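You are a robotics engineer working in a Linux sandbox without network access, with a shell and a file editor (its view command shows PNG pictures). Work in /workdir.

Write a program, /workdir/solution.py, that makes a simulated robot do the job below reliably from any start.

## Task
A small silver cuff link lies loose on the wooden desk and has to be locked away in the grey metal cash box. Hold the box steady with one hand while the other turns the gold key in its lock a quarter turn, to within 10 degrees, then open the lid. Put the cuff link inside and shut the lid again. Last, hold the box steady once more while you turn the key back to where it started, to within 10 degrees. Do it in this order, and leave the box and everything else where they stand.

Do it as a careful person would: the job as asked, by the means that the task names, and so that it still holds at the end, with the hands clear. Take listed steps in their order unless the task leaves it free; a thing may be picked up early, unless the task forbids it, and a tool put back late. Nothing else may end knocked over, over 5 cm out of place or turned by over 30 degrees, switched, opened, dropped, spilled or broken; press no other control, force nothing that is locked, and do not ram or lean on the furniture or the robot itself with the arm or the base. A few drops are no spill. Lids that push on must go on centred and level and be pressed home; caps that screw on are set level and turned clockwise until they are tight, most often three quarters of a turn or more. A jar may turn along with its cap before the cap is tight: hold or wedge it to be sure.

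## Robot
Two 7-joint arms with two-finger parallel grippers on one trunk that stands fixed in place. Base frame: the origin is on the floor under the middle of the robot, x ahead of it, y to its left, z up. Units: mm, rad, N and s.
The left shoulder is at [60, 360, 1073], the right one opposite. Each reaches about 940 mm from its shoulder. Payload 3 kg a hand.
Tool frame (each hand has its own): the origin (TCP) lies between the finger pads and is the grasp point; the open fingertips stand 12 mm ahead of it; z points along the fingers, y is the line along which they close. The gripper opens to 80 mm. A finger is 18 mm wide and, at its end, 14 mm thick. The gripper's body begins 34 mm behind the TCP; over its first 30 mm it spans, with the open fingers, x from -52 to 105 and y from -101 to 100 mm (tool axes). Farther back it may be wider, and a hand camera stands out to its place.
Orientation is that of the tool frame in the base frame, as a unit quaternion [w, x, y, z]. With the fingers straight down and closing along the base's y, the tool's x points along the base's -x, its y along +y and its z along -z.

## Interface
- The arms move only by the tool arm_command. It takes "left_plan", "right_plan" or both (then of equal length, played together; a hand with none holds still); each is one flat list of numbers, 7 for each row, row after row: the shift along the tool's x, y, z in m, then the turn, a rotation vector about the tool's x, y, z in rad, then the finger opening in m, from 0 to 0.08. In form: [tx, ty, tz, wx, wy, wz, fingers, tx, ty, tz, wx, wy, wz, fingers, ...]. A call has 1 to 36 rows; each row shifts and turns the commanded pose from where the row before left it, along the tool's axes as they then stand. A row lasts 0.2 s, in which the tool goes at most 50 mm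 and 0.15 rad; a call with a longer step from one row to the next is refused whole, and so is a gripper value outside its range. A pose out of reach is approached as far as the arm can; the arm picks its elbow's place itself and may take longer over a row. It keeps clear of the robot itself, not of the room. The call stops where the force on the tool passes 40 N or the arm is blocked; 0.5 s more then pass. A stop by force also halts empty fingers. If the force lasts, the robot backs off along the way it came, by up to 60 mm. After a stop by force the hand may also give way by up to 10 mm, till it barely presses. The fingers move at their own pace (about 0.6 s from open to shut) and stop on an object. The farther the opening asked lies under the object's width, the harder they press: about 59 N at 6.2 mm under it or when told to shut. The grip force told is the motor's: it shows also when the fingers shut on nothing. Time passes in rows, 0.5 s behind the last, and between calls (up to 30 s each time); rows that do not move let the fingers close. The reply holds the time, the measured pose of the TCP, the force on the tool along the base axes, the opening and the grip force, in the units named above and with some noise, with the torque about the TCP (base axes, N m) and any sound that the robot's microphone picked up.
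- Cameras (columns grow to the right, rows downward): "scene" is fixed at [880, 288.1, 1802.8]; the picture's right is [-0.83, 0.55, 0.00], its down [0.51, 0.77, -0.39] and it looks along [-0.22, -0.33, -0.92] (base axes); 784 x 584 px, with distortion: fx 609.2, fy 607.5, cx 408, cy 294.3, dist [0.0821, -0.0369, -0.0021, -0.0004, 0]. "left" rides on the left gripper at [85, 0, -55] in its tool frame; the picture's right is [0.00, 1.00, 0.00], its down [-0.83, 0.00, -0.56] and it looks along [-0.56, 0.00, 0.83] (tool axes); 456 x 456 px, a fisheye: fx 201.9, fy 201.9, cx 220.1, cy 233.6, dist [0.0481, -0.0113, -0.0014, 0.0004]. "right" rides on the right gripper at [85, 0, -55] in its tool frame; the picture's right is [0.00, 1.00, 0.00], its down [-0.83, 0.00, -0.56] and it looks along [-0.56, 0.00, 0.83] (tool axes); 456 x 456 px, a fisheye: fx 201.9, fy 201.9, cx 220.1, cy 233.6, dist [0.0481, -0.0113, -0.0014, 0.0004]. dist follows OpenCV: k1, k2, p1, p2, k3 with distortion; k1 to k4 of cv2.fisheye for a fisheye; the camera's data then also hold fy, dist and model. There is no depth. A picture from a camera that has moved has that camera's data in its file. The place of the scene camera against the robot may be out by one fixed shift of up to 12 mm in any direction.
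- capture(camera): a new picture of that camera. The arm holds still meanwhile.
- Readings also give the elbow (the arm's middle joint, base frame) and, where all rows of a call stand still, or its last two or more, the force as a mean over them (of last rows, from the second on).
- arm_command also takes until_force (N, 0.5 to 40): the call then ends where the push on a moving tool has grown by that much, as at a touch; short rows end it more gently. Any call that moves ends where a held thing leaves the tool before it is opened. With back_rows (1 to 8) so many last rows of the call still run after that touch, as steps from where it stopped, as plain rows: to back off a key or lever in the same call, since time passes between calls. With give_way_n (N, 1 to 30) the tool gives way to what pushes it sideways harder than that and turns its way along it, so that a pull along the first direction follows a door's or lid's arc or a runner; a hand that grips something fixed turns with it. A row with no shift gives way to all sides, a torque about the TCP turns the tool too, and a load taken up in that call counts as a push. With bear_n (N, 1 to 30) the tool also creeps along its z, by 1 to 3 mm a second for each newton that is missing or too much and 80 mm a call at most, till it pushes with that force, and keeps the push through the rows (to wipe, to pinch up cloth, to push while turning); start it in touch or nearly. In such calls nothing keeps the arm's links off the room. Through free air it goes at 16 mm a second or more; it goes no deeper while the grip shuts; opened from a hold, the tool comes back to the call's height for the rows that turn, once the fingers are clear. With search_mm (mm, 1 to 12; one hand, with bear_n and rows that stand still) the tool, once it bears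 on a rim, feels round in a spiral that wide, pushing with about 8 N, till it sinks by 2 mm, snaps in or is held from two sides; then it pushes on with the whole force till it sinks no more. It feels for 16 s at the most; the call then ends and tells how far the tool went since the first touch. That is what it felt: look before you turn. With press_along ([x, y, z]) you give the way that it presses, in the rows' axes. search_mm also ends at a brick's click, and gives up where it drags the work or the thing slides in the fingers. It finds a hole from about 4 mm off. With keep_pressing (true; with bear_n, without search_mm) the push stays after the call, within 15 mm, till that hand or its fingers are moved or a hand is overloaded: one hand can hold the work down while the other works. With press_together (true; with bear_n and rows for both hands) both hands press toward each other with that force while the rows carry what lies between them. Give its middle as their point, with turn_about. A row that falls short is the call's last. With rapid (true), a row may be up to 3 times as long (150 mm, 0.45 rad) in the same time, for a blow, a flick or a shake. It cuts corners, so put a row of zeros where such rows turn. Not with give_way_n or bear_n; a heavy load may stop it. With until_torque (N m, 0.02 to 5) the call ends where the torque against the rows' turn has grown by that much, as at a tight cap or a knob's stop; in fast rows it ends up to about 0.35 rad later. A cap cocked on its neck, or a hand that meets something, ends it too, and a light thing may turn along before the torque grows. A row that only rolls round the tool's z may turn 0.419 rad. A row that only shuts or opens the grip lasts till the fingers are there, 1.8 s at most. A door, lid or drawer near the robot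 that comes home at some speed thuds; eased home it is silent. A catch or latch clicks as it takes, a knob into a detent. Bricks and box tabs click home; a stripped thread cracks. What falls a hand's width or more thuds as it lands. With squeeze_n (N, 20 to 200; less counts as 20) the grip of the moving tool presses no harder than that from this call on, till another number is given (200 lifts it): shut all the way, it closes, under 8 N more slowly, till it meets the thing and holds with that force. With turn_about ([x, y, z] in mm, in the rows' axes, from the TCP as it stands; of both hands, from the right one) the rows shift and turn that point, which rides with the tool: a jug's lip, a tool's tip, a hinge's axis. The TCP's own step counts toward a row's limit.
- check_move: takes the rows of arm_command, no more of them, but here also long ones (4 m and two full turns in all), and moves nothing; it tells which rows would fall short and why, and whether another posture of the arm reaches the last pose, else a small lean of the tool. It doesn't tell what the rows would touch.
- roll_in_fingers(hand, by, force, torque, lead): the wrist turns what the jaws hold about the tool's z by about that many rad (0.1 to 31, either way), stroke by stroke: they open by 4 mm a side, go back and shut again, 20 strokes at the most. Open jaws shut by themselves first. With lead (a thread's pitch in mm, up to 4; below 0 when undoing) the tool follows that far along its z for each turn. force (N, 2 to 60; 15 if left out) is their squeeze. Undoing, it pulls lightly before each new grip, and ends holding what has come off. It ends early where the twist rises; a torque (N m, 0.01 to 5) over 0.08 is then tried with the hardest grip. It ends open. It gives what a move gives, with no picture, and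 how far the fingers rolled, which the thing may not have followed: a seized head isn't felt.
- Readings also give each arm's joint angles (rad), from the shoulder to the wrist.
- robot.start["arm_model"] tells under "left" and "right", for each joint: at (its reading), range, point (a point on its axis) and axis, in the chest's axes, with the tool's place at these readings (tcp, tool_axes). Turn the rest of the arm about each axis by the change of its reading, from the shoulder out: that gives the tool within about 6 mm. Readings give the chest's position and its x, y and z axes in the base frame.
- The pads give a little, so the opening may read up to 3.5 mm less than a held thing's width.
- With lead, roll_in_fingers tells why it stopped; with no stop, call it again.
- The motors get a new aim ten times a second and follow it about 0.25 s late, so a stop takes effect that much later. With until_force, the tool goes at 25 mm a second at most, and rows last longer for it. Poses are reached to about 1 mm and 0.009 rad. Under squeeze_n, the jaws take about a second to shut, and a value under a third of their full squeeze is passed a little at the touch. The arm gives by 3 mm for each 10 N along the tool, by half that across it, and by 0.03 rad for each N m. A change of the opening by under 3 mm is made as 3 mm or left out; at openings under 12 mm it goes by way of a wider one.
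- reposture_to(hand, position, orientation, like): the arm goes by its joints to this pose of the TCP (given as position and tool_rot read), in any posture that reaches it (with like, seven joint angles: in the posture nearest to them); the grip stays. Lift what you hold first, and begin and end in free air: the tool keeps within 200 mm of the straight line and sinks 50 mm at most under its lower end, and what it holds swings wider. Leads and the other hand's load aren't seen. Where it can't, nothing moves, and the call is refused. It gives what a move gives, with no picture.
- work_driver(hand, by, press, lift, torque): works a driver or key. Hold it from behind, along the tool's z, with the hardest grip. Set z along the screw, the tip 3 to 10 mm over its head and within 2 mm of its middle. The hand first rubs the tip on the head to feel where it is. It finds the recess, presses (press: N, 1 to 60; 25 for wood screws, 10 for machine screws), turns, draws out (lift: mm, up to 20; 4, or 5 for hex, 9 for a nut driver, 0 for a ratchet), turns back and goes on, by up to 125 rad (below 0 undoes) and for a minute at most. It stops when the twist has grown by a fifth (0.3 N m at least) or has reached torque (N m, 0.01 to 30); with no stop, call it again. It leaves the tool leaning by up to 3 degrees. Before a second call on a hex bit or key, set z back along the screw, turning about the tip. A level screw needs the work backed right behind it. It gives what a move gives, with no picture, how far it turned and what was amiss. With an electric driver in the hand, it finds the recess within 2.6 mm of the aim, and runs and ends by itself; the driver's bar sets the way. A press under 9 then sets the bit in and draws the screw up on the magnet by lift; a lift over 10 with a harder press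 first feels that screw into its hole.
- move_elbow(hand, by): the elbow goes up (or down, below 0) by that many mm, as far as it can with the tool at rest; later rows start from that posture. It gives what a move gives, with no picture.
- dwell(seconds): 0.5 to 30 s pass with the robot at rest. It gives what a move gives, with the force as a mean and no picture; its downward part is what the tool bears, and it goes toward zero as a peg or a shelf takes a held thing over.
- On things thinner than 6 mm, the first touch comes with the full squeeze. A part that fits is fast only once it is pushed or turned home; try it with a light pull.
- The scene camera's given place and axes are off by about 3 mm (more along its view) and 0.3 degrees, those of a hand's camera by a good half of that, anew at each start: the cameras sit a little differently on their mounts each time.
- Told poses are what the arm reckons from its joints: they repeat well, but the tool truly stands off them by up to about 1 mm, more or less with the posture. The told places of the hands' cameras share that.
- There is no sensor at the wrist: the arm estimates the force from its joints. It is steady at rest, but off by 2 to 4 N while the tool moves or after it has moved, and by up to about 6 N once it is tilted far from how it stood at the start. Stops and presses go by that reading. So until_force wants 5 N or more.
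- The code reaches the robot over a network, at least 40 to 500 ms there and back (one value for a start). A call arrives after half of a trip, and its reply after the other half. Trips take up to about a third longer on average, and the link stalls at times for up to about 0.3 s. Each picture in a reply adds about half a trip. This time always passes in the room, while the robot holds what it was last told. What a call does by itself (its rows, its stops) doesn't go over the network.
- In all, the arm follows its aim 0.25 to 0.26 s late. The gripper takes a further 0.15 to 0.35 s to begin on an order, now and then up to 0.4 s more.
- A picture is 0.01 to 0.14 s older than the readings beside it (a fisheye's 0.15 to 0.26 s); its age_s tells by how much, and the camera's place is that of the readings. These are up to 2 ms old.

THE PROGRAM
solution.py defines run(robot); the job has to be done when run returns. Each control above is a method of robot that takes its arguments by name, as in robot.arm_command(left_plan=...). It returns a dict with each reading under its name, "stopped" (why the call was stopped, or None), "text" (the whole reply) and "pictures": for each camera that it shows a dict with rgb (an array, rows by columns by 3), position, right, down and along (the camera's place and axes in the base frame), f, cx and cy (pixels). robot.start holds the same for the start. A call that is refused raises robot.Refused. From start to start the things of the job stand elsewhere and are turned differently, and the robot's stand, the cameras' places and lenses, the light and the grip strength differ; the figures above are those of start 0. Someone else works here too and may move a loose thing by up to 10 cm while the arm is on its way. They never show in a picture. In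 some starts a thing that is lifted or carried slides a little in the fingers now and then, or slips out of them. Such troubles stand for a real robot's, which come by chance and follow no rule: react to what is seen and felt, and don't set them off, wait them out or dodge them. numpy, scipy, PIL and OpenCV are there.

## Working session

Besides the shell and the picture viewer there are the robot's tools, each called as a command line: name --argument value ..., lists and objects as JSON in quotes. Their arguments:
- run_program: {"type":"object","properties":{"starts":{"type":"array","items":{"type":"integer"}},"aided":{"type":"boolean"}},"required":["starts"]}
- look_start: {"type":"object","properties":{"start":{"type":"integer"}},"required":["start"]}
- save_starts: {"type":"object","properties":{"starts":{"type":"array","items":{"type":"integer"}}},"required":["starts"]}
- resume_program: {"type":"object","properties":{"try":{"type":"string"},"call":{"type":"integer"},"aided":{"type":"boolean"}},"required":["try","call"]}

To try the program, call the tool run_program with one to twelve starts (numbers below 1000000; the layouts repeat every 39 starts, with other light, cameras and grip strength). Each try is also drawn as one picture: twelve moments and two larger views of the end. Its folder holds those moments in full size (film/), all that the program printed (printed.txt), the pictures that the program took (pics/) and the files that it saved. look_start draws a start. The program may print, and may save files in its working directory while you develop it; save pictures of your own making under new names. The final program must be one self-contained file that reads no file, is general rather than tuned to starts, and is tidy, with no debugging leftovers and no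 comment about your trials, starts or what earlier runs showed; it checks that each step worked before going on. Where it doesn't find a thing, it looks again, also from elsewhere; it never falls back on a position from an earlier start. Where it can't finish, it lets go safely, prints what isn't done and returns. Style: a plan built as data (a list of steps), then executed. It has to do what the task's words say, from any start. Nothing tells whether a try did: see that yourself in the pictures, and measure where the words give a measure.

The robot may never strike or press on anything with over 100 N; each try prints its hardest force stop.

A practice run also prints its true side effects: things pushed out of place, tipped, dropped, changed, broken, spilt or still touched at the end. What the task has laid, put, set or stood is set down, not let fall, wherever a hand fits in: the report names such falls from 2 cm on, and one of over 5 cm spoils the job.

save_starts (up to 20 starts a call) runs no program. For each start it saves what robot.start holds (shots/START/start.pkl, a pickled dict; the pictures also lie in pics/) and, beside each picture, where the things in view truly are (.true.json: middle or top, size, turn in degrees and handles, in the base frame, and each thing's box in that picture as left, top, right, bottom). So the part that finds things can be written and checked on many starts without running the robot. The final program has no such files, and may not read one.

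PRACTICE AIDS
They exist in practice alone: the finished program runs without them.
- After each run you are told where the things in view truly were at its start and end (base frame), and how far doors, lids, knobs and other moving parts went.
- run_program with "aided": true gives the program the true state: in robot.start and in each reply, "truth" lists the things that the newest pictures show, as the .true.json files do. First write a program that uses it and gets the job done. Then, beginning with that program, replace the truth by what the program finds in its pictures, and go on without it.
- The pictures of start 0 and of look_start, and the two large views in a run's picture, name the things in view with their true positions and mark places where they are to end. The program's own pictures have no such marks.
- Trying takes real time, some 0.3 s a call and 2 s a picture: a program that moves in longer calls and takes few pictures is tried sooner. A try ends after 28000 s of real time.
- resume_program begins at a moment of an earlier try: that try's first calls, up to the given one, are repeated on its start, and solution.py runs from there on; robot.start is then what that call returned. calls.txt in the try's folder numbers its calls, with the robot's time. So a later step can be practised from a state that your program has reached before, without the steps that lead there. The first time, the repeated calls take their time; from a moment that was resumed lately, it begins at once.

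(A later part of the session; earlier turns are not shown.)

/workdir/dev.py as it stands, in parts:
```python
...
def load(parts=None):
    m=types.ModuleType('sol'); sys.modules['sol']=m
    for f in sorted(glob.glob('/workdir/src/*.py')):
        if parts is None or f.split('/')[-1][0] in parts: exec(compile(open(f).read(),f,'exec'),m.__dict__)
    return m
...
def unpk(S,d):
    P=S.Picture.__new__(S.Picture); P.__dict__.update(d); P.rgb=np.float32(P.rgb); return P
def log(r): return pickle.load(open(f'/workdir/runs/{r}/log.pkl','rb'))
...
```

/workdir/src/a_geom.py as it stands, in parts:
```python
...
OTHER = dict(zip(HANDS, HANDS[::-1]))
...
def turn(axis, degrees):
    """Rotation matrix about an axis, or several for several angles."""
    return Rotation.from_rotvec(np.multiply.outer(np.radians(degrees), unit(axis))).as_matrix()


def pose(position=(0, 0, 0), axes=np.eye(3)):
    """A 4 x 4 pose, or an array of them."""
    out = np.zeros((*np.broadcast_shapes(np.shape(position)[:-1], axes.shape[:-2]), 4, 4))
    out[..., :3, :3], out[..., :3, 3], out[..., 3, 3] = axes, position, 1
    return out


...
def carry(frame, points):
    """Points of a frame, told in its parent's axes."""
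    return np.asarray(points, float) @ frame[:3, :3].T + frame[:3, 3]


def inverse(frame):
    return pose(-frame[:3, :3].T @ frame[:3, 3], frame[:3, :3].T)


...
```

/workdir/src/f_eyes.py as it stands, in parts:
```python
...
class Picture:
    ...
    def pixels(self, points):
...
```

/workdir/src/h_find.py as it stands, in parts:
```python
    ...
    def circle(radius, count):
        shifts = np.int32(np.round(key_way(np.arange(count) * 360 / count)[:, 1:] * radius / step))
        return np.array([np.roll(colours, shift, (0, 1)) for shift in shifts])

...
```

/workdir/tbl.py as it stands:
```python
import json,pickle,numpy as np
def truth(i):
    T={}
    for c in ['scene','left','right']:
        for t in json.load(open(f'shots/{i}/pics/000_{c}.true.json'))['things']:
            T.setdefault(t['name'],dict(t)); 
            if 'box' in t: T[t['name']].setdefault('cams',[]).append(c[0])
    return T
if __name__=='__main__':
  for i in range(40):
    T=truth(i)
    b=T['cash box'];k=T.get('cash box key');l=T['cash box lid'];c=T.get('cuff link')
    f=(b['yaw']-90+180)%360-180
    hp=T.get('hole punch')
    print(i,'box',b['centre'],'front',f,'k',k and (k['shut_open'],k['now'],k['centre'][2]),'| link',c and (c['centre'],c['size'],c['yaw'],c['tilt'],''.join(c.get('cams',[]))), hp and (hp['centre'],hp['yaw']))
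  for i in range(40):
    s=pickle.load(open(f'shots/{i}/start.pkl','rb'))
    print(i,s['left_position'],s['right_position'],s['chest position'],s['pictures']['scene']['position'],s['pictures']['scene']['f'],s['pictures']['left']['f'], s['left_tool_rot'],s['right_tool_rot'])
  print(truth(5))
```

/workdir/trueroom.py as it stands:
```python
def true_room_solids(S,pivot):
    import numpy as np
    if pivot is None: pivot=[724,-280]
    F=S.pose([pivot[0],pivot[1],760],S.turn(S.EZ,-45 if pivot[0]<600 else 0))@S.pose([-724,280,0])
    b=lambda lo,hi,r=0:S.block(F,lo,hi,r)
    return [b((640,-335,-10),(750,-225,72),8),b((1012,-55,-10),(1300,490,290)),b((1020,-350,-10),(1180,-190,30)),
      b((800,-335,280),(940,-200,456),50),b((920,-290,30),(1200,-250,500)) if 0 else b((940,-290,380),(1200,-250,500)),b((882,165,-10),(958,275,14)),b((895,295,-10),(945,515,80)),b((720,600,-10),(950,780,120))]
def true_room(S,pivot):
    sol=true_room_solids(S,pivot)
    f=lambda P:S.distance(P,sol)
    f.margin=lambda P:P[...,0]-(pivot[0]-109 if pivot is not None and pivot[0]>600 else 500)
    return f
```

run_program --starts '[2,19,3,37,16,33]' --aided true

```text
start 2: the program ran to its end; ended at 575 s after 356 calls; force stops 0; side effects: none; picture: runs/032_start2/film.png
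truly, at the start (base frame, mm): cash box middle [848.0, -31.0, 786.0], turned -88.0 degrees; cash box key middle [750.0, -34.0, 793.0], turned to 0.0 degrees (shut 0.0, open 90.0); cash box lid middle [846.0, -31.0, 836.0], turned to -0.0 degrees (shut 0.0, open 105.0); cuff link middle [635.0, 232.0, 768.0], turned 163.0 degrees; hole punch lever middle [685.0, -280.0, 818.0], turned to -0.0 degrees (shut 0.0, open 16.0); hole punch middle [695.0, -280.0, 779.0], turned -90.0 degrees
truly, at the end (base frame, mm): cash box middle [852.0, -31.0, 787.0], turned -88.0 degrees; cash box key middle [755.0, -34.0, 793.0], turned to 0.0 degrees (shut 0.0, open 90.0); cash box lid middle [850.0, -31.0, 836.0], turned to -0.0 degrees (shut 0.0, open 105.0); hole punch lever middle [685.0, -280.0, 818.0], turned to -0.0 degrees (shut 0.0, open 16.0)
truly, parts that move: cash box key turns from 0 (shut) to 90 (open) degrees: 0 at the start, 0 to 90 on the way, 0 at the end; cash box lid turns from 0 (shut) to 105 (open) degrees: -0 at the start, -0 to 71.2 on the way, -0 at the end; hole punch lever turns from 0 (shut) to 16 (open) degrees: -0 at the start, -0 to -0 on the way, -0 at the end; adding machine plus key slides from 0 (shut) to 4 (open) mm: -0 at the start, -0 to -0 on the way, -0 at the end; adding machine minus key slides from 0 (shut) to 4 (open) mm: -0 at the start, -0 to -0 on the way, -0 at the end; adding machine times key slides from 0 (shut) to 4 (open) mm: -0 at the start, -0 to -0 on the way, -0 at the end; adding machine clear key slides from 0 (shut) to 4 (open) mm: -0 at the start, -0 to -0 on the way, -0 at the end; slides drawer slides from 0 (shut) to 150 (open) mm: -0 at the start, -0 to -0 on the way, -0 at the end
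L5 40@-6,-2 12|L5 15@-3,-6 13|L3 36@-2,-1 2|k1/0|h|rP30>30=30|w2|k28/31|h|lB143=44|k56/57|h|rE176=76|k81/82|rP-30>-15=96|w20|k89/90|[372s]|lK69 r|lid69/71.1|top94|L1 24@-0,2|w16|lid0/-0.0|[486s]|k90/90|h|rP30>-30=30|w2|k0/0|[575s]|The cuff link is locked away.

start 19: the program ran to its end; ended at 1005 s after 660 calls; force stops 0; side effects: none; picture: runs/032_start19/film.png
truly, at the start (base frame, mm): cash box middle [848.0, -6.0, 786.0], turned -108.0 degrees; cash box key middle [755.0, 25.0, 793.0], turned to 0.0 degrees (shut 0.0, open 90.0); cash box lid middle [846.0, -5.0, 836.0], turned to -0.0 degrees (shut 0.0, open 105.0); cuff link middle [635.0, 435.0, 768.0], turned 159.0 degrees; hole punch lever middle [685.0, -280.0, 818.0], turned to -0.0 degrees (shut 0.0, open 16.0); hole punch middle [695.0, -280.0, 779.0], turned -90.0 degrees
truly, at the end (base frame, mm): cash box middle [851.0, -7.0, 787.0], turned -107.0 degrees; cash box key middle [758.0, 22.0, 793.0], turned to 0.0 degrees (shut 0.0, open 90.0); cash box lid middle [849.0, -6.0, 836.0], turned to -0.0 degrees (shut 0.0, open 105.0); hole punch lever middle [685.0, -280.0, 818.0], turned to -0.0 degrees (shut 0.0, open 16.0)
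truly, parts that move: cash box key turns from 0 (shut) to 90 (open) degrees: 0 at the start, 0 to 90 on the way, 0 at the end; cash box lid turns from 0 (shut) to 105 (open) degrees: -0 at the start, -0 to 71.1 on the way, -0 at the end; hole punch lever turns from 0 (shut) to 16 (open) degrees: -0 at the start, -0 to -0 on the way, -0 at the end; adding machine plus key slides from 0 (shut) to 4 (open) mm: -0 at the start, -0 to -0 on the way, -0 at the end; adding machine minus key slides from 0 (shut) to 4 (open) mm: -0 at the start, -0 to -0 on the way, -0 at the end; adding machine times key slides from 0 (shut) to 4 (open) mm: -0 at the start, -0 to -0 on the way, -0 at the end; adding machine clear key slides from 0 (shut) to 4 (open) mm: -0 at the start, -0 to -0 on the way, -0 at the end; adding machine three key slides from 0 (shut) to 4 (open) mm: -0 at the start, -0 to -0 on the way, -0 at the end
L5 50@-6,-3 13|L5 13@341,-61 8|L3 59@-2,2 3|k0/0|h|rP30>30=30|w2|k30/30(-3,1,-0)|h|lB145=45|k37/41|lB152=53|k56/58|h|lE171=71|k63/64|lE173=73|k71/65|h|rE191=91|k69/68 s0.42(-3,1,-0)|h|lP-25>-10=84|w21|k78/82|lP-25>-5=98|w21|k84/90|[695s]|rK69 l|lid69/70.6|top94|L1 6@-13,-72|Trying to put the cuff link in the box: the cuff link has gone from its place
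L3 64@-3,-1 3|top94|L1 30@-6,1|w17|lid0/-0.0|[823s]|k90/90|h|lP25>-25=40|w20|k37/39|h|lP-5>-5=-5|w3|k0/0|[1005s]|The cuff link is locked away.

start 3: the program ran to its end; ended at 865 s after 651 calls; force stops 0; side effects: cash box was pushed out of place; picture: runs/032_start3/film.png
truly, at the start (base frame, mm): cash box middle [809.0, -27.0, 786.0], turned 19.0 degrees; cash box key middle [841.0, -119.0, 793.0], turned to 0.0 degrees (shut 0.0, open 90.0); cash box lid middle [810.0, -29.0, 836.0], turned to -0.0 degrees (shut 0.0, open 105.0); cuff link middle [636.0, 118.0, 768.0], turned -138.0 degrees; hole punch lever middle [685.0, -280.0, 818.0], turned to -0.0 degrees (shut 0.0, open 16.0); hole punch middle [695.0, -280.0, 779.0], turned -90.0 degrees
truly, at the end (base frame, mm): cash box middle [817.0, 36.0, 787.0], turned 51.0 degrees; cash box key middle [892.0, -25.0, 793.0], turned to 15.7 degrees (shut 0.0, open 90.0); cash box lid middle [819.0, 35.0, 836.0], turned to -0.0 degrees (shut 0.0, open 105.0); cuff link middle [636.0, 118.0, 768.0], turned -138.0 degrees; hole punch lever middle [685.0, -280.0, 818.0], turned to -0.0 degrees (shut 0.0, open 16.0)
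truly, parts that move: cash box key turns from 0 (shut) to 90 (open) degrees: 0 at the start, 0 to 15.7 on the way, 15.7 at the end; cash box lid turns from 0 (shut) to 105 (open) degrees: -0 at the start, -0 to -0 on the way, -0 at the end; hole punch lever turns from 0 (shut) to 16 (open) degrees: -0 at the start, -0 to -0 on the way, -0 at the end; top drawer slides from 0 (shut) to 315 (open) mm: 0 at the start, 0 to 0 on the way, 0 at the end; slides drawer slides from 0 (shut) to 150 (open) mm: 0 at the start, 0 to 0 on the way, 0 at the end; thread drawer slides from 0 (shut) to 150 (open) mm: 0 at the start, 0 to 0 on the way, 0 at the end; blocks drawer slides from 0 (shut) to 150 (open) mm: 0 at the start, 0 to 0 on the way, 0 at the end; old cards drawer slides from 0 (shut) to 150 (open) mm: 0 at the start, 0 to 0 on the way, 0 at the end
L5 48@-5,1 14|L5 46@-3,-3 13|L3 28@1,-1|kNone/0 s0.26|k0/0|h|rE120=20|k3/2|rE118=18|k6/7|rE121=21|k7/8|rE122=22|k6/8|rE121=21|k6/8|rE121=21|k8/9|rE123=23|k8/9|rE122=22|k5/10|rE120=21|k8/10|h|rE123=24|k13/12|rE121=22|k14/13|rE119=19|k13/16|Trying to turn the key a quarter turn: no arm reaches the key
Trying to turn the key a quarter turn: no arm reaches the key
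Trying to turn the key a quarter turn: no arm reaches the key
Trying to turn the key a quarter turn: no arm reaches the key
[847s]|[865s]|Not done: turn the key a quarter turn; open the lid; put the cuff link in the box; shut the lid; find the key again; turn the key back; clear the hands

start 37: the program ran to its end; ended at 1042 s after 571 calls; force stops 0; side effects: none; picture: runs/032_start37/film.png
truly, at the start (base frame, mm): cash box middle [831.0, 22.0, 786.0], turned 3.0 degrees; cash box key middle [836.0, -75.0, 793.0], turned to 0.0 degrees (shut 0.0, open 90.0); cash box lid middle [831.0, 20.0, 836.0], turned to -0.0 degrees (shut 0.0, open 105.0); cuff link middle [597.0, 403.0, 768.0], turned -76.0 degrees; hole punch lever middle [635.0, -230.0, 818.0], turned to -0.0 degrees (shut 0.0, open 16.0); hole punch middle [645.0, -230.0, 779.0], turned -90.0 degrees; gift receipt card middle [710.0, 250.0, 760.0], turned -93.0 degrees; invoice card middle [710.0, 395.0, 760.0], turned -86.0 degrees
truly, at the end (base frame, mm): cash box middle [834.0, 27.0, 787.0], turned 7.0 degrees; cash box key middle [846.0, -70.0, 793.0], turned to 0.0 degrees (shut 0.0, open 90.0); cash box lid middle [835.0, 25.0, 836.0], turned to -0.0 degrees (shut 0.0, open 105.0); hole punch lever middle [635.0, -230.0, 818.0], turned to -0.0 degrees (shut 0.0, open 16.0)
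truly, parts that move: cash box key turns from 0 (shut) to 90 (open) degrees: 0 at the start, 0 to 90 on the way, 0 at the end; cash box lid turns from 0 (shut) to 105 (open) degrees: -0 at the start, -0 to 105 on the way, -0 at the end; hole punch lever turns from 0 (shut) to 16 (open) degrees: -0 at the start, -0 to -0 on the way, -0 at the end; adding machine plus key slides from 0 (shut) to 4 (open) mm: -0 at the start, -0 to -0 on the way, -0 at the end; adding machine minus key slides from 0 (shut) to 4 (open) mm: -0 at the start, -0 to -0 on the way, -0 at the end; adding machine times key slides from 0 (shut) to 4 (open) mm: -0 at the start, -0 to -0 on the way, -0 at the end; adding machine clear key slides from 0 (shut) to 4 (open) mm: -0 at the start, -0 to -0 on the way, -0 at the end; adding machine three key slides from 0 (shut) to 4 (open) mm: -0 at the start, -0 to -0 on the way, -0 at the end
L5 61@-2,-2 44|L5 44@436,-670 10|L3 35@-2,-1|kNone/0 s0.19|k1/0|h|rB116=17|k30/29|h|rE145=45|k62/62|h|rP-30>-20=72|w21|k73/71|rP-30>-20=83|w21|k80/81|rP-30>-15=95|w21|k89/90|[579s]|lH105 l|w8|lid105/105.0(2,3,1)|top94|L1 41@-2,-0|w17|w8|lid0/-0.0(-0,3,-1)|[713s]|k89/90|h|rE144=64|k65/63|h|rP-15>-30=50|w21|k50/48(-3,1,0)|rP-15>-30=35|w20|k0/0(-3,1,0)|[1042s]|The cuff link is locked away.

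start 16: the program ran to its end; ended at 1033 s after 619 calls; force stops 0; side effects: none; picture: runs/032_start16/film.png
truly, at the start (base frame, mm): cash box middle [750.0, 73.0, 787.0], turned 110.0 degrees; cash box key middle [842.0, 106.0, 794.0], turned to 0.0 degrees (shut 0.0, open 90.0); cash box lid middle [752.0, 74.0, 837.0], turned to -0.0 degrees (shut 0.0, open 105.0); cuff link middle [680.0, 323.0, 768.0], turned 25.0 degrees; hole punch lever middle [735.0, -230.0, 818.0], turned to -0.0 degrees (shut 0.0, open 16.0)
truly, at the end (base frame, mm): cash box middle [765.0, 70.0, 787.0], turned 104.0 degrees; cash box key middle [860.0, 94.0, 793.0], turned to 42.1 degrees (shut 0.0, open 90.0); cash box lid middle [767.0, 71.0, 837.0], turned to -0.0 degrees (shut 0.0, open 105.0)
truly, parts that move: cash box key turns from 0 (shut) to 90 (open) degrees: 0 at the start, 0 to 88.6 on the way, 42.1 at the end; cash box lid turns from 0 (shut) to 105 (open) degrees: -0 at the start, -0 to 105 on the way, -0 at the end; hole punch lever turns from 0 (shut) to 16 (open) degrees: -0 at the start, -0 to -0 on the way, -0 at the end; adding machine plus key slides from 0 (shut) to 4 (open) mm: -0 at the start, -0 to -0 on the way, -0 at the end; adding machine minus key slides from 0 (shut) to 4 (open) mm: -0 at the start, -0 to -0 on the way, -0 at the end; adding machine times key slides from 0 (shut) to 4 (open) mm: -0 at the start, -0 to -0 on the way, -0 at the end; adding machine clear key slides from 0 (shut) to 4 (open) mm: -0 at the start, -0 to -0 on the way, -0 at the end; adding machine three key slides from 0 (shut) to 4 (open) mm: -0 at the start, -0 to -0 on the way, -0 at the end
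L5 38@-3,-2 9|L5 30@-7,-10 12|L3 40@-1,-0 3|kNone/0 s0.25|k0/0|h|lB135=36|k35/43|lB160=61|k68/71|lE188=88|k87/89|[365s]|lH105 l|w8|lid105/105.0(4,-2,-1)|top94|L1|Trying to put the cuff link in the box: the cuff link has gone from its place
L3 49@-1,1 4|top94|L1 55@-1,-0|w18|w8|lid0/-0.0(-2,-3,-1)|[519s]|k83/89|h|lB148=68|k87/86|lB147=66|k86/85|lB152=71|k86/85|h|lP323=62|k73/73(-1,-3,0)|lP319=58|k59/60|h|lP308=48|k41/42|Trying to turn the key back: no arm reaches the key
Trying to turn the key back: no arm reaches the key
Trying to turn the key back: no arm reaches the key
Trying to turn the key back: no arm reaches the key
[1033s]|Not done: turn the key back; clear the hands

start 33: the program ran to its end; ended at 788 s after 524 calls; force stops 1, the hardest at 42 N; side effects: none; picture: runs/032_start33/film.png
truly, at the start (base frame, mm): cash box middle [857.0, -64.0, 786.0], turned 171.0 degrees; cash box key middle [872.0, 32.0, 793.0], turned to 0.0 degrees (shut 0.0, open 90.0); cash box lid middle [857.0, -62.0, 836.0], turned to -0.0 degrees (shut 0.0, open 105.0); cuff link middle [682.0, 429.0, 768.0], turned 20.0 degrees
truly, at the end (base frame, mm): cash box middle [858.0, -66.0, 787.0], turned 169.0 degrees; cash box key middle [876.0, 30.0, 793.0], turned to 0.0 degrees (shut 0.0, open 90.0); cash box lid middle [859.0, -64.0, 836.0], turned to -0.0 degrees (shut 0.0, open 105.0)
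truly, parts that move: cash box key turns from 0 (shut) to 90 (open) degrees: 0 at the start, 0 to 90 on the way, 0 at the end; cash box lid turns from 0 (shut) to 105 (open) degrees: -0 at the start, -0 to 68.5 on the way, -0 at the end; hole punch lever turns from 0 (shut) to 16 (open) degrees: -0 at the start, -0 to -0 on the way, -0 at the end; adding machine plus key slides from 0 (shut) to 4 (open) mm: -0 at the start, -0 to -0 on the way, -0 at the end; adding machine minus key slides from 0 (shut) to 4 (open) mm: -0 at the start, -0 to -0 on the way, -0 at the end; adding machine times key slides from 0 (shut) to 4 (open) mm: -0 at the start, -0 to -0 on the way, -0 at the end; adding machine clear key slides from 0 (shut) to 4 (open) mm: -0 at the start, -0 to -0 on the way, -0 at the end; adding machine three key slides from 0 (shut) to 4 (open) mm: -0 at the start, -0 to -0 on the way, -0 at the end
L5 16@-8,-4 14|L5 14@342,-60 11|L3 17@-2,-1|L3 4@328,-161 3|L3 5@411,66 4|kNone/0 s0.19|k1/0|h|lP30>30=30|w2|k29/30(-4,-0,-0)|lB144=44|k56/57(-4,-0,0)|h|lE188=89|k90/90|[409s]|rH69 l|w8|lid69/68.4|top94|L1 28@-3,2|w17|lid0/-0.0|[509s]|k90/90|h|lB145=64|k77/76 s0.40(-3,-2,1)|h|lP35>25=25|w2|k23/25|h|lB273=12|k0/0(-3,-1,1)|[788s]|The cuff link is locked away.
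```

```bash
cd /workdir; cat >> dev.py <<'E'
def presses(S,r,which=None):
    "per press: forces on the box (box frame) and the box's slip"
    T=[e for e in log(r)['trace'] if 'left_position' in e]; groups=[]; box=None; key=None
    for n,e in enumerate(T):
        tt={t['name']:t for t in e.get('truth',[])}
        if 'cash box' in tt: b=tt['cash box']; box=S.pose([*b['centre'][:2],760],S.turn(S.EZ,b['yaw']-90))
        key=tt.get('cash box key',{}).get('now',key); e['B']=box; e['key']=key
        if 'press' in e['who'] or 'pinch' in e['who']:
            if not groups or groups[-1][-1]!=n-1: groups.append([])
            groups[-1].append(n)
    for k,g in enumerate(groups):
        E=[T[n] for n in g]; hs=[e['hand'] for e in E]; kh=hs[-1]; hh=S.OTHER[kh]; B0=T[g[0]-1]['B']; R=B0[:3,:3]
        z=next(np.array(e[kh+'_contact_force']) for e in E if e['hand']==kh)
        F=lambda e,h,z:((z-np.array(e[h+'_contact_force']))@R).round().astype(int).tolist()
        D=lambda e:(lambda m:'%.0f,%.0f,%.1f'%(m[0,3],m[1,3],np.degrees(m[1,0])))(S.inverse(B0)@e['B'])
        if which is None:
            e=max(E,key=lambda e:np.linalg.norm(z-np.array(e[kh+'_contact_force'])))
            print(k,'P' if 'pinch' in E[0]['who'] else 'p',F(e,kh,z),'hold',F(e,hh,0),'at',S.carry(S.inverse(B0),e[hh+'_position'])[:2].round(),'slip',D(E[-1]),f"key {E[0]['key']:.0f}>{E[-1]['key']:.0f}")
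        elif k in which:
            for e in E: print('  ',e['hand'][0],F(e,kh,z),F(e,hh,0),D(e),e['key'],(e.get('stopped') or '')[:20])
E
python3 -c "
from dev import *
S=load(); np.set_printoptions(suppress=True)
for r in ('032_start3','032_start16','032_start19','032_start37'): print(r); presses(S,r)
presses(S,'032_start3',[0])"
```

```text
032_start3
0 p [-3, 23, -9] hold [-1, -13, -31] at [ -2. -38.] slip -6,4,4.0 key 0>2
1 p [-1, 19, -5] hold [1, -8, -32] at [ -0. -41.] slip -3,6,3.0 key 2>7
2 p [-2, 18, -3] hold [-2, -10, -30] at [ -1. -47.] slip -5,4,3.0 key 7>8
3 p [-1, 18, -7] hold [-2, -12, -31] at [ -2. -47.] slip -6,4,3.0 key 8>8
4 p [-5, 18, -7] hold [-2, -12, -29] at [ -0. -50.] slip -5,3,3.0 key 8>8
5 p [-2, 19, -8] hold [-5, -13, -28] at [  0. -52.] slip -7,5,4.0 key 8>9
6 p [0, 21, -9] hold [-5, -12, -29] at [  2. -55.] slip -6,4,3.0 key 9>9
7 p [-1, 18, -8] hold [-4, -13, -30] at [  3. -56.] slip -6,4,3.0 key 9>10
8 p [1, 0, 10] hold [-2, -2, -23] at [  2. -90.] slip 0,0,0.0 key 10>10
9 p [0, 22, -8] hold [-2, -11, -29] at [-1.  2.] slip -1,4,3.0 key 10>12
10 p [1, 18, -6] hold [-2, -12, -31] at [-2. -1.] slip -2,2,1.0 key 12>13
11 p [1, 21, -4] hold [-5, -11, -31] at [-0. -3.] slip -2,2,2.0 key 13>16
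032_start16
0 p [1, 29, -15] hold [4, -11, -29] at [ -3. -60.] slip -3,3,2.0 key 0>43
1 p [0, 18, -28] hold [1, -7, -30] at [ -2. -63.] slip -1,0,0.0 key 43>71
2 p [1, 2, -34] hold [0, -2, -30] at [ -1. -64.] slip 0,0,0.0 key 71>89
3 p [-2, 11, -32] hold [-2, -2, -32] at [ 25. -40.] slip -0,-1,0.0 key 89>86
4 p [-1, 13, -30] hold [-6, -3, -31] at [ 25. -39.] slip -1,0,0.0 key 86>85
5 p [0, 8, -32] hold [-2, -2, -32] at [ 26. -40.] slip 0,0,0.0 key 85>85
6 p [-4, -10, 25] hold [8, 9, -34] at [  0. -26.] slip 6,-4,-3.0 key 85>73
7 p [-2, -9, 26] hold [6, 9, -34] at [  0. -25.] slip 5,-4,-3.0 key 73>60
8 p [-8, -12, 24] hold [10, 8, -34] at [  1. -64.] slip 6,-5,-3.0 key 60>42
032_start19
0 P [0, 2, 1] hold [-1, 0, -15] at [ 23. -59.] slip 0,0,0.0 key 0>30
1 p [-7, 25, -22] hold [3, -6, -28] at [-3. 81.] slip 0,0,0.0 key 30>41
2 p [-4, 23, -26] hold [2, -5, -28] at [-3. 81.] slip 0,0,0.0 key 41>58
3 p [-5, 16, -31] hold [2, 1, -28] at [ 2. 64.] slip 0,0,0.0 key 58>64
4 p [-7, 12, -29] hold [2, -4, -29] at [ 5. 53.] slip 0,0,0.0 key 64>65
5 p [-10, -1, -35] hold [1, 0, -28] at [ 31. -81.] slip 0,0,0.0 key 65>68
6 P [6, 1, 1] hold [0, 0, -17] at [23. 41.] slip 0,0,0.0 key 68>82
7 P [1, -2, -1] hold [1, 1, -16] at [23. 41.] slip 0,0,0.0 key 82>90
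8 P [-1, 4, -2] hold [-2, -2, -21] at [-0. 62.] slip 0,0,-0.0 key 90>39
9 P [-3, -2, 0] hold [1, -1, -17] at [24. 79.] slip 0,0,-0.0 key 39>0
032_start37
0 p [1, 26, -6] hold [0, -8, -31] at [ 22. -41.] slip -2,2,1.0 key 0>29
1 p [-4, 27, -20] hold [1, -10, -29] at [-28. -19.] slip -1,1,1.0 key 29>62
2 P [1, 6, 1] hold [0, -2, -16] at [ 25. -39.] slip 0,0,0.0 key 62>71
3 P [2, 2, 4] hold [1, -1, -16] at [ 25. -39.] slip 0,0,0.0 key 71>81
4 P [4, 7, -1] hold [0, -4, -15] at [ 25. -39.] slip -1,1,1.0 key 81>90
5 p [-5, 14, -32] hold [1, -7, -27] at [-28. -18.] slip 0,0,0.0 key 90>63
6 P [2, 2, 0] hold [2, -1, -18] at [ 22. -39.] slip 0,1,0.0 key 63>48
7 P [5, 1, 2] hold [2, 0, -18] at [ 22. -39.] slip 0,0,0.0 key 48>0
   l [1, 1, 0] [-3, -3, -22] 0,0,0.0 0.0 
   l [1, 1, 0] [-4, -7, -27] 0,0,0.0 0.0 
   l [1, 1, 0] [-6, -11, -28] 0,0,0.0 0.0 
   l [2, 0, -2] [2, -4, -33] 0,0,0.0 0.0 
   l [2, 0, -2] [-8, -14, -29] 0,0,0.0 0.0 
   l [2, 0, -2] [1, -4, -33] 0,0,0.0 0.0 
   l [1, 0, -1] [-8, -14, -30] 0,0,0.0 0.0 
   l [1, 0, -1] [2, -6, -33] 0,0,0.0 0.0 
   l [1, 1, -1] [-6, -12, -31] 0,0,0.0 0.0 
   l [1, 1, -1] [-2, -8, -32] 0,0,0.0 0.0 
   r [0, 0, 0] [-2, -8, -32] 0,0,0.0 0.0 
   r [2, 0, -1] [-2, -8, -32] 0,0,0.0 0.0 
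   r [-1, 1, -1] [-1, -9, -32] 0,0,0.0 0.0 
   r [-1, 6, -2] [-2, -9, -32] 0,0,0.0 0.0 
   r [0, 11, -5] [-2, -9, -31] 0,0,0.0 0.0 
   r [-1, 15, -5] [-2, -10, -31] 0,0,0.0 0.1 
   r [-4, 18, -6] [-3, -10, -31] 0,0,0.0 0.1 
   r [-3, 20, -8] [-2, -10, -31] -1,0,0.0 0.2 
   r [-2, 21, -7] [-2, -11, -31] -2,2,1.0 0.7 
   r [-1, 22, -9] [-1, -12, -30] -3,2,2.0 1.2 
   r [-3, 23, -9] [-1, -13, -31] -3,2,2.0 1.8 
   r [-1, 20, -9] [-1, -14, -31] -6,4,4.0 2.2 
   r [-2, 12, -6] [0, -13, -32] -6,4,4.0 2.2 
   r [-2, 6, -1] [0, -12, -33] -6,4,4.0 2.2 
   r [1, 4, -1] [0, -12, -32] -6,4,4.0 2.2 
   r [3, 1, 0] [1, -12, -33] -6,4,4.0 2.2 
   r [0, 0, 1] [0, -12, -32] -6,4,4.0 2.2 
   l [0, 0, 1] [1, -7, -29] -6,4,4.0 2.2 
   l [0, 0, 1] [-3, -5, -23] -6,4,4.0 2.2 
   l [0, 0, 1] [-4, -3, -22] -6,4,4.0 2.2 
   r [1, -1, 2] [-4, -3, -21] -6,4,4.0 2.2 
```

```bash
cd /workdir; cat t_keyv.py; cat > t_tmp.py <<'E'
from dev import *
import cv2,os
S=load()
ims=[];n=0
for r in sorted(os.listdir('runs')):
    if not r.startswith(tuple(sys.argv[1:])): continue
    L=log(r)
    for e in L.get('inside',[]):
        P=unpk(S,e['pic']); im=np.uint8(P.rgb).copy(); t=e['true']
        if t:
            u,v=P.pixels(np.array(t['centre'],float)); cv2.circle(im,(int(u),int(v)),22,(255,0,0),1)
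            print(r,S.carry(S.inverse(e['box']),t['centre']).round(),S.carry(S.inverse(e['box']),P.position).round())
        cv2.putText(im,r,(5,20),0,.6,(255,255,0),2); ims.append(im)
while len(ims)%3: ims.append(0*ims[0])
cv2.imwrite('v/inside.png',np.vstack([np.hstack(ims[i:i+3]) for i in range(0,len(ims),3)])[...,::-1])
E
python3 t_tmp.py 032
```

```text
from dev import *
import cv2
from v_key import crop
S=load(); ims=[]; E=[]
show=sys.argv[1]=='v'
for r in sys.argv[2:]:
  o=[]
  for e in log(r)['keys']:
    pics=[unpk(S,p) for p in e['pics']]
    if not pics or e['key'] is None or e['box'][:3,0]@e['tbox'][:3,0]<0: continue
    a,sc,aside=S.fit_key(pics,e['box']); E.append(np.clip(a,0,90)-e['key'])
    o.append(f"{a:.0f}/{e['key']:.0f}({sc.max():.2f})")
    if show and len(pics)==2 and abs(E[-1])>float(4.5) and len(ims)<18: ims+=[cv2.putText(crop(P,e['box'],e['key']),o[-1],(5,15),0,.5,(255,255,255)) for P in pics]
  print(r,*o)
E=np.abs(E); print(len(E),'mean',E.mean().round(1),'>5:',(E>5).sum(),'>10:',(E>10).sum(),'max',E.max())
if show:
  while len(ims)%6: ims.append(0*ims[0])
  cv2.imwrite('v/a.png',np.vstack([np.hstack(ims[k:k+6]) for k in range(0,len(ims),6)])[...,::-1])
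032_start16 [23. -2. 13.] [-49.   9. 158.]
032_start19 [ 41. -65.  12.] [145. -69. 131.]
032_start2 [51. 65. 13.] [142.  64. 129.]
032_start33 [22. 61. 12.] [104. 113. 131.]
032_start37 [ -3. -63.  12.] [  72. -108.  148.]
```

View /workdir/v/inside.png

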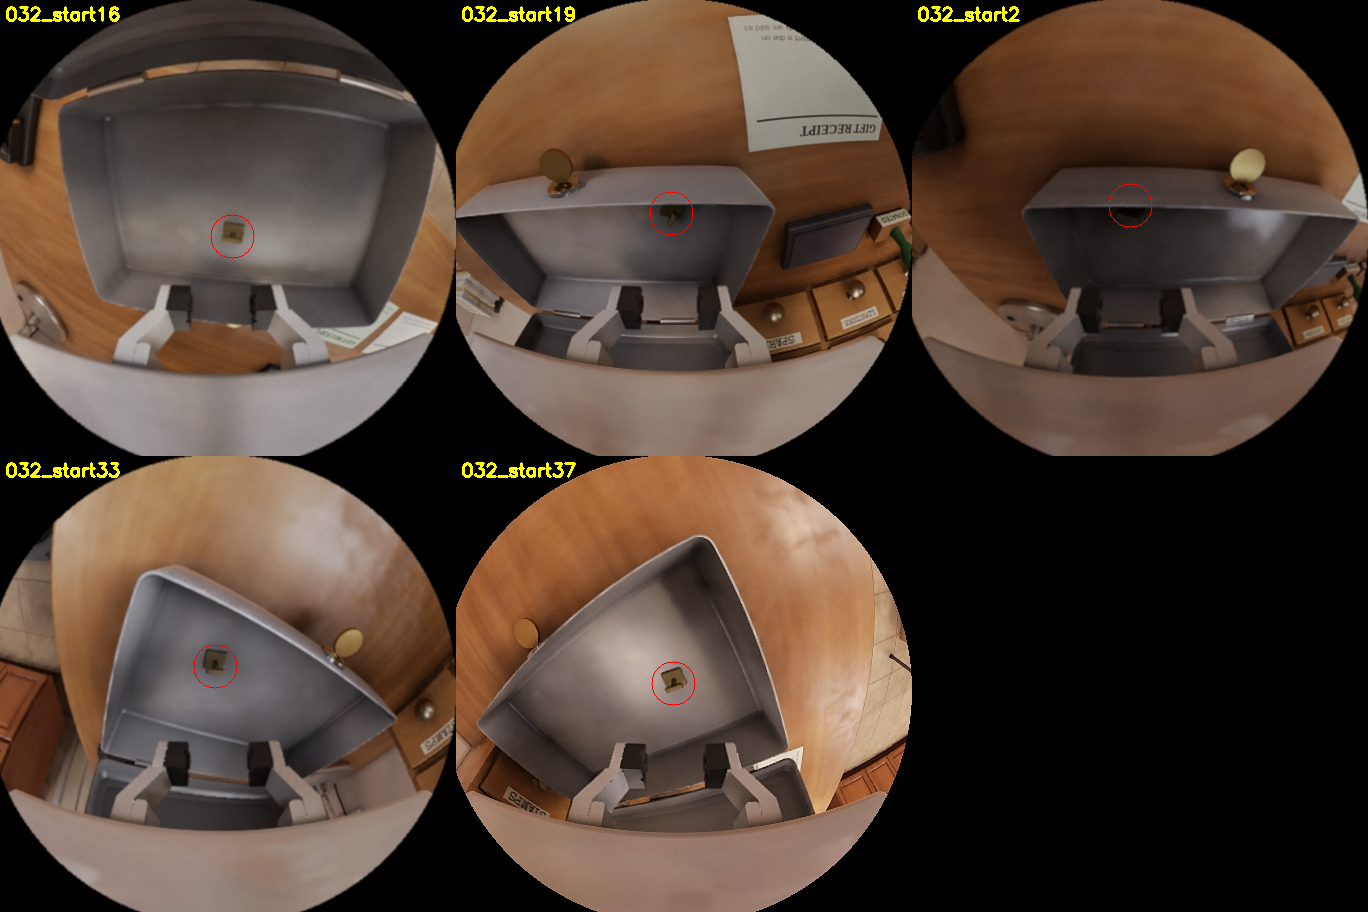

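```bash
cd /workdir; sed -i 's/{sc.max():.2f}/{100*sc:.0f}/' t_keyv.py; python3 t_keyv.py v $(ls runs | grep -E '^03[12]') | cut -c1-330
```

```text
031_start13 -0/0(58) 31/29(53) 59/60(51) 86/88(57) 88/88(46) 0/0(60)
031_start25 1/0(56) 30/29(56) 47/47(48) 59/61(48) 82/79(57) 92/90(55) 90/90(60) -0/0(54)
031_start32 -1/0(54) 23/24(51) 34/34(47) 49/52(47) 72/72(47) 90/90(52) 92/90(59) 39/40(45) -1/0(54)
031_start4 1/0(53) 28/28(48) 50/51(49) 76/76(54) 90/90(58) 89/90(57) -0/0(56)
031_start8 0/0(64) 25/25(61) 52/55(54) 82/83(51) 91/90(50) 89/90(52) 0/0(65)
032_start16 -1/0(55) 35/43(50) 68/71(45) 87/89(44) 83/89(46) 87/86(48) 86/85(49) 86/85(50) 73/73(47) 59/60(44) 41/42(49)
032_start19 0/0(53) 30/30(47) 37/41(49) 56/58(47) 63/64(47) 71/65(50) 69/68(42) 78/82(55) 84/90(54) 91/90(48) 37/39(51) -1/0(51)
032_start2 1/0(54) 28/31(45) 56/57(51) 81/82(44) 89/90(47) 90/90(53) -0/0(53)
032_start3 -1/0(60) 3/2(60) 6/7(59) 7/8(57) 6/8(59) 6/8(59) 8/9(57) 8/9(58) 5/10(55) 8/10(55) 13/12(52) 14/13(53) 13/16(50)
032_start33 1/0(55) 29/30(56) 56/57(48) 90/90(47) 91/90(47) 77/76(40) 23/25(57) -1/0(54)
032_start37 1/0(57) 30/29(51) 62/62(61) 73/71(53) 80/81(52) 89/90(57) 89/90(57) 65/63(58) 50/48(55) -0/0(57)
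98 mean 1.2 >5: 4 >10: 0 max 7.165224130094899
```

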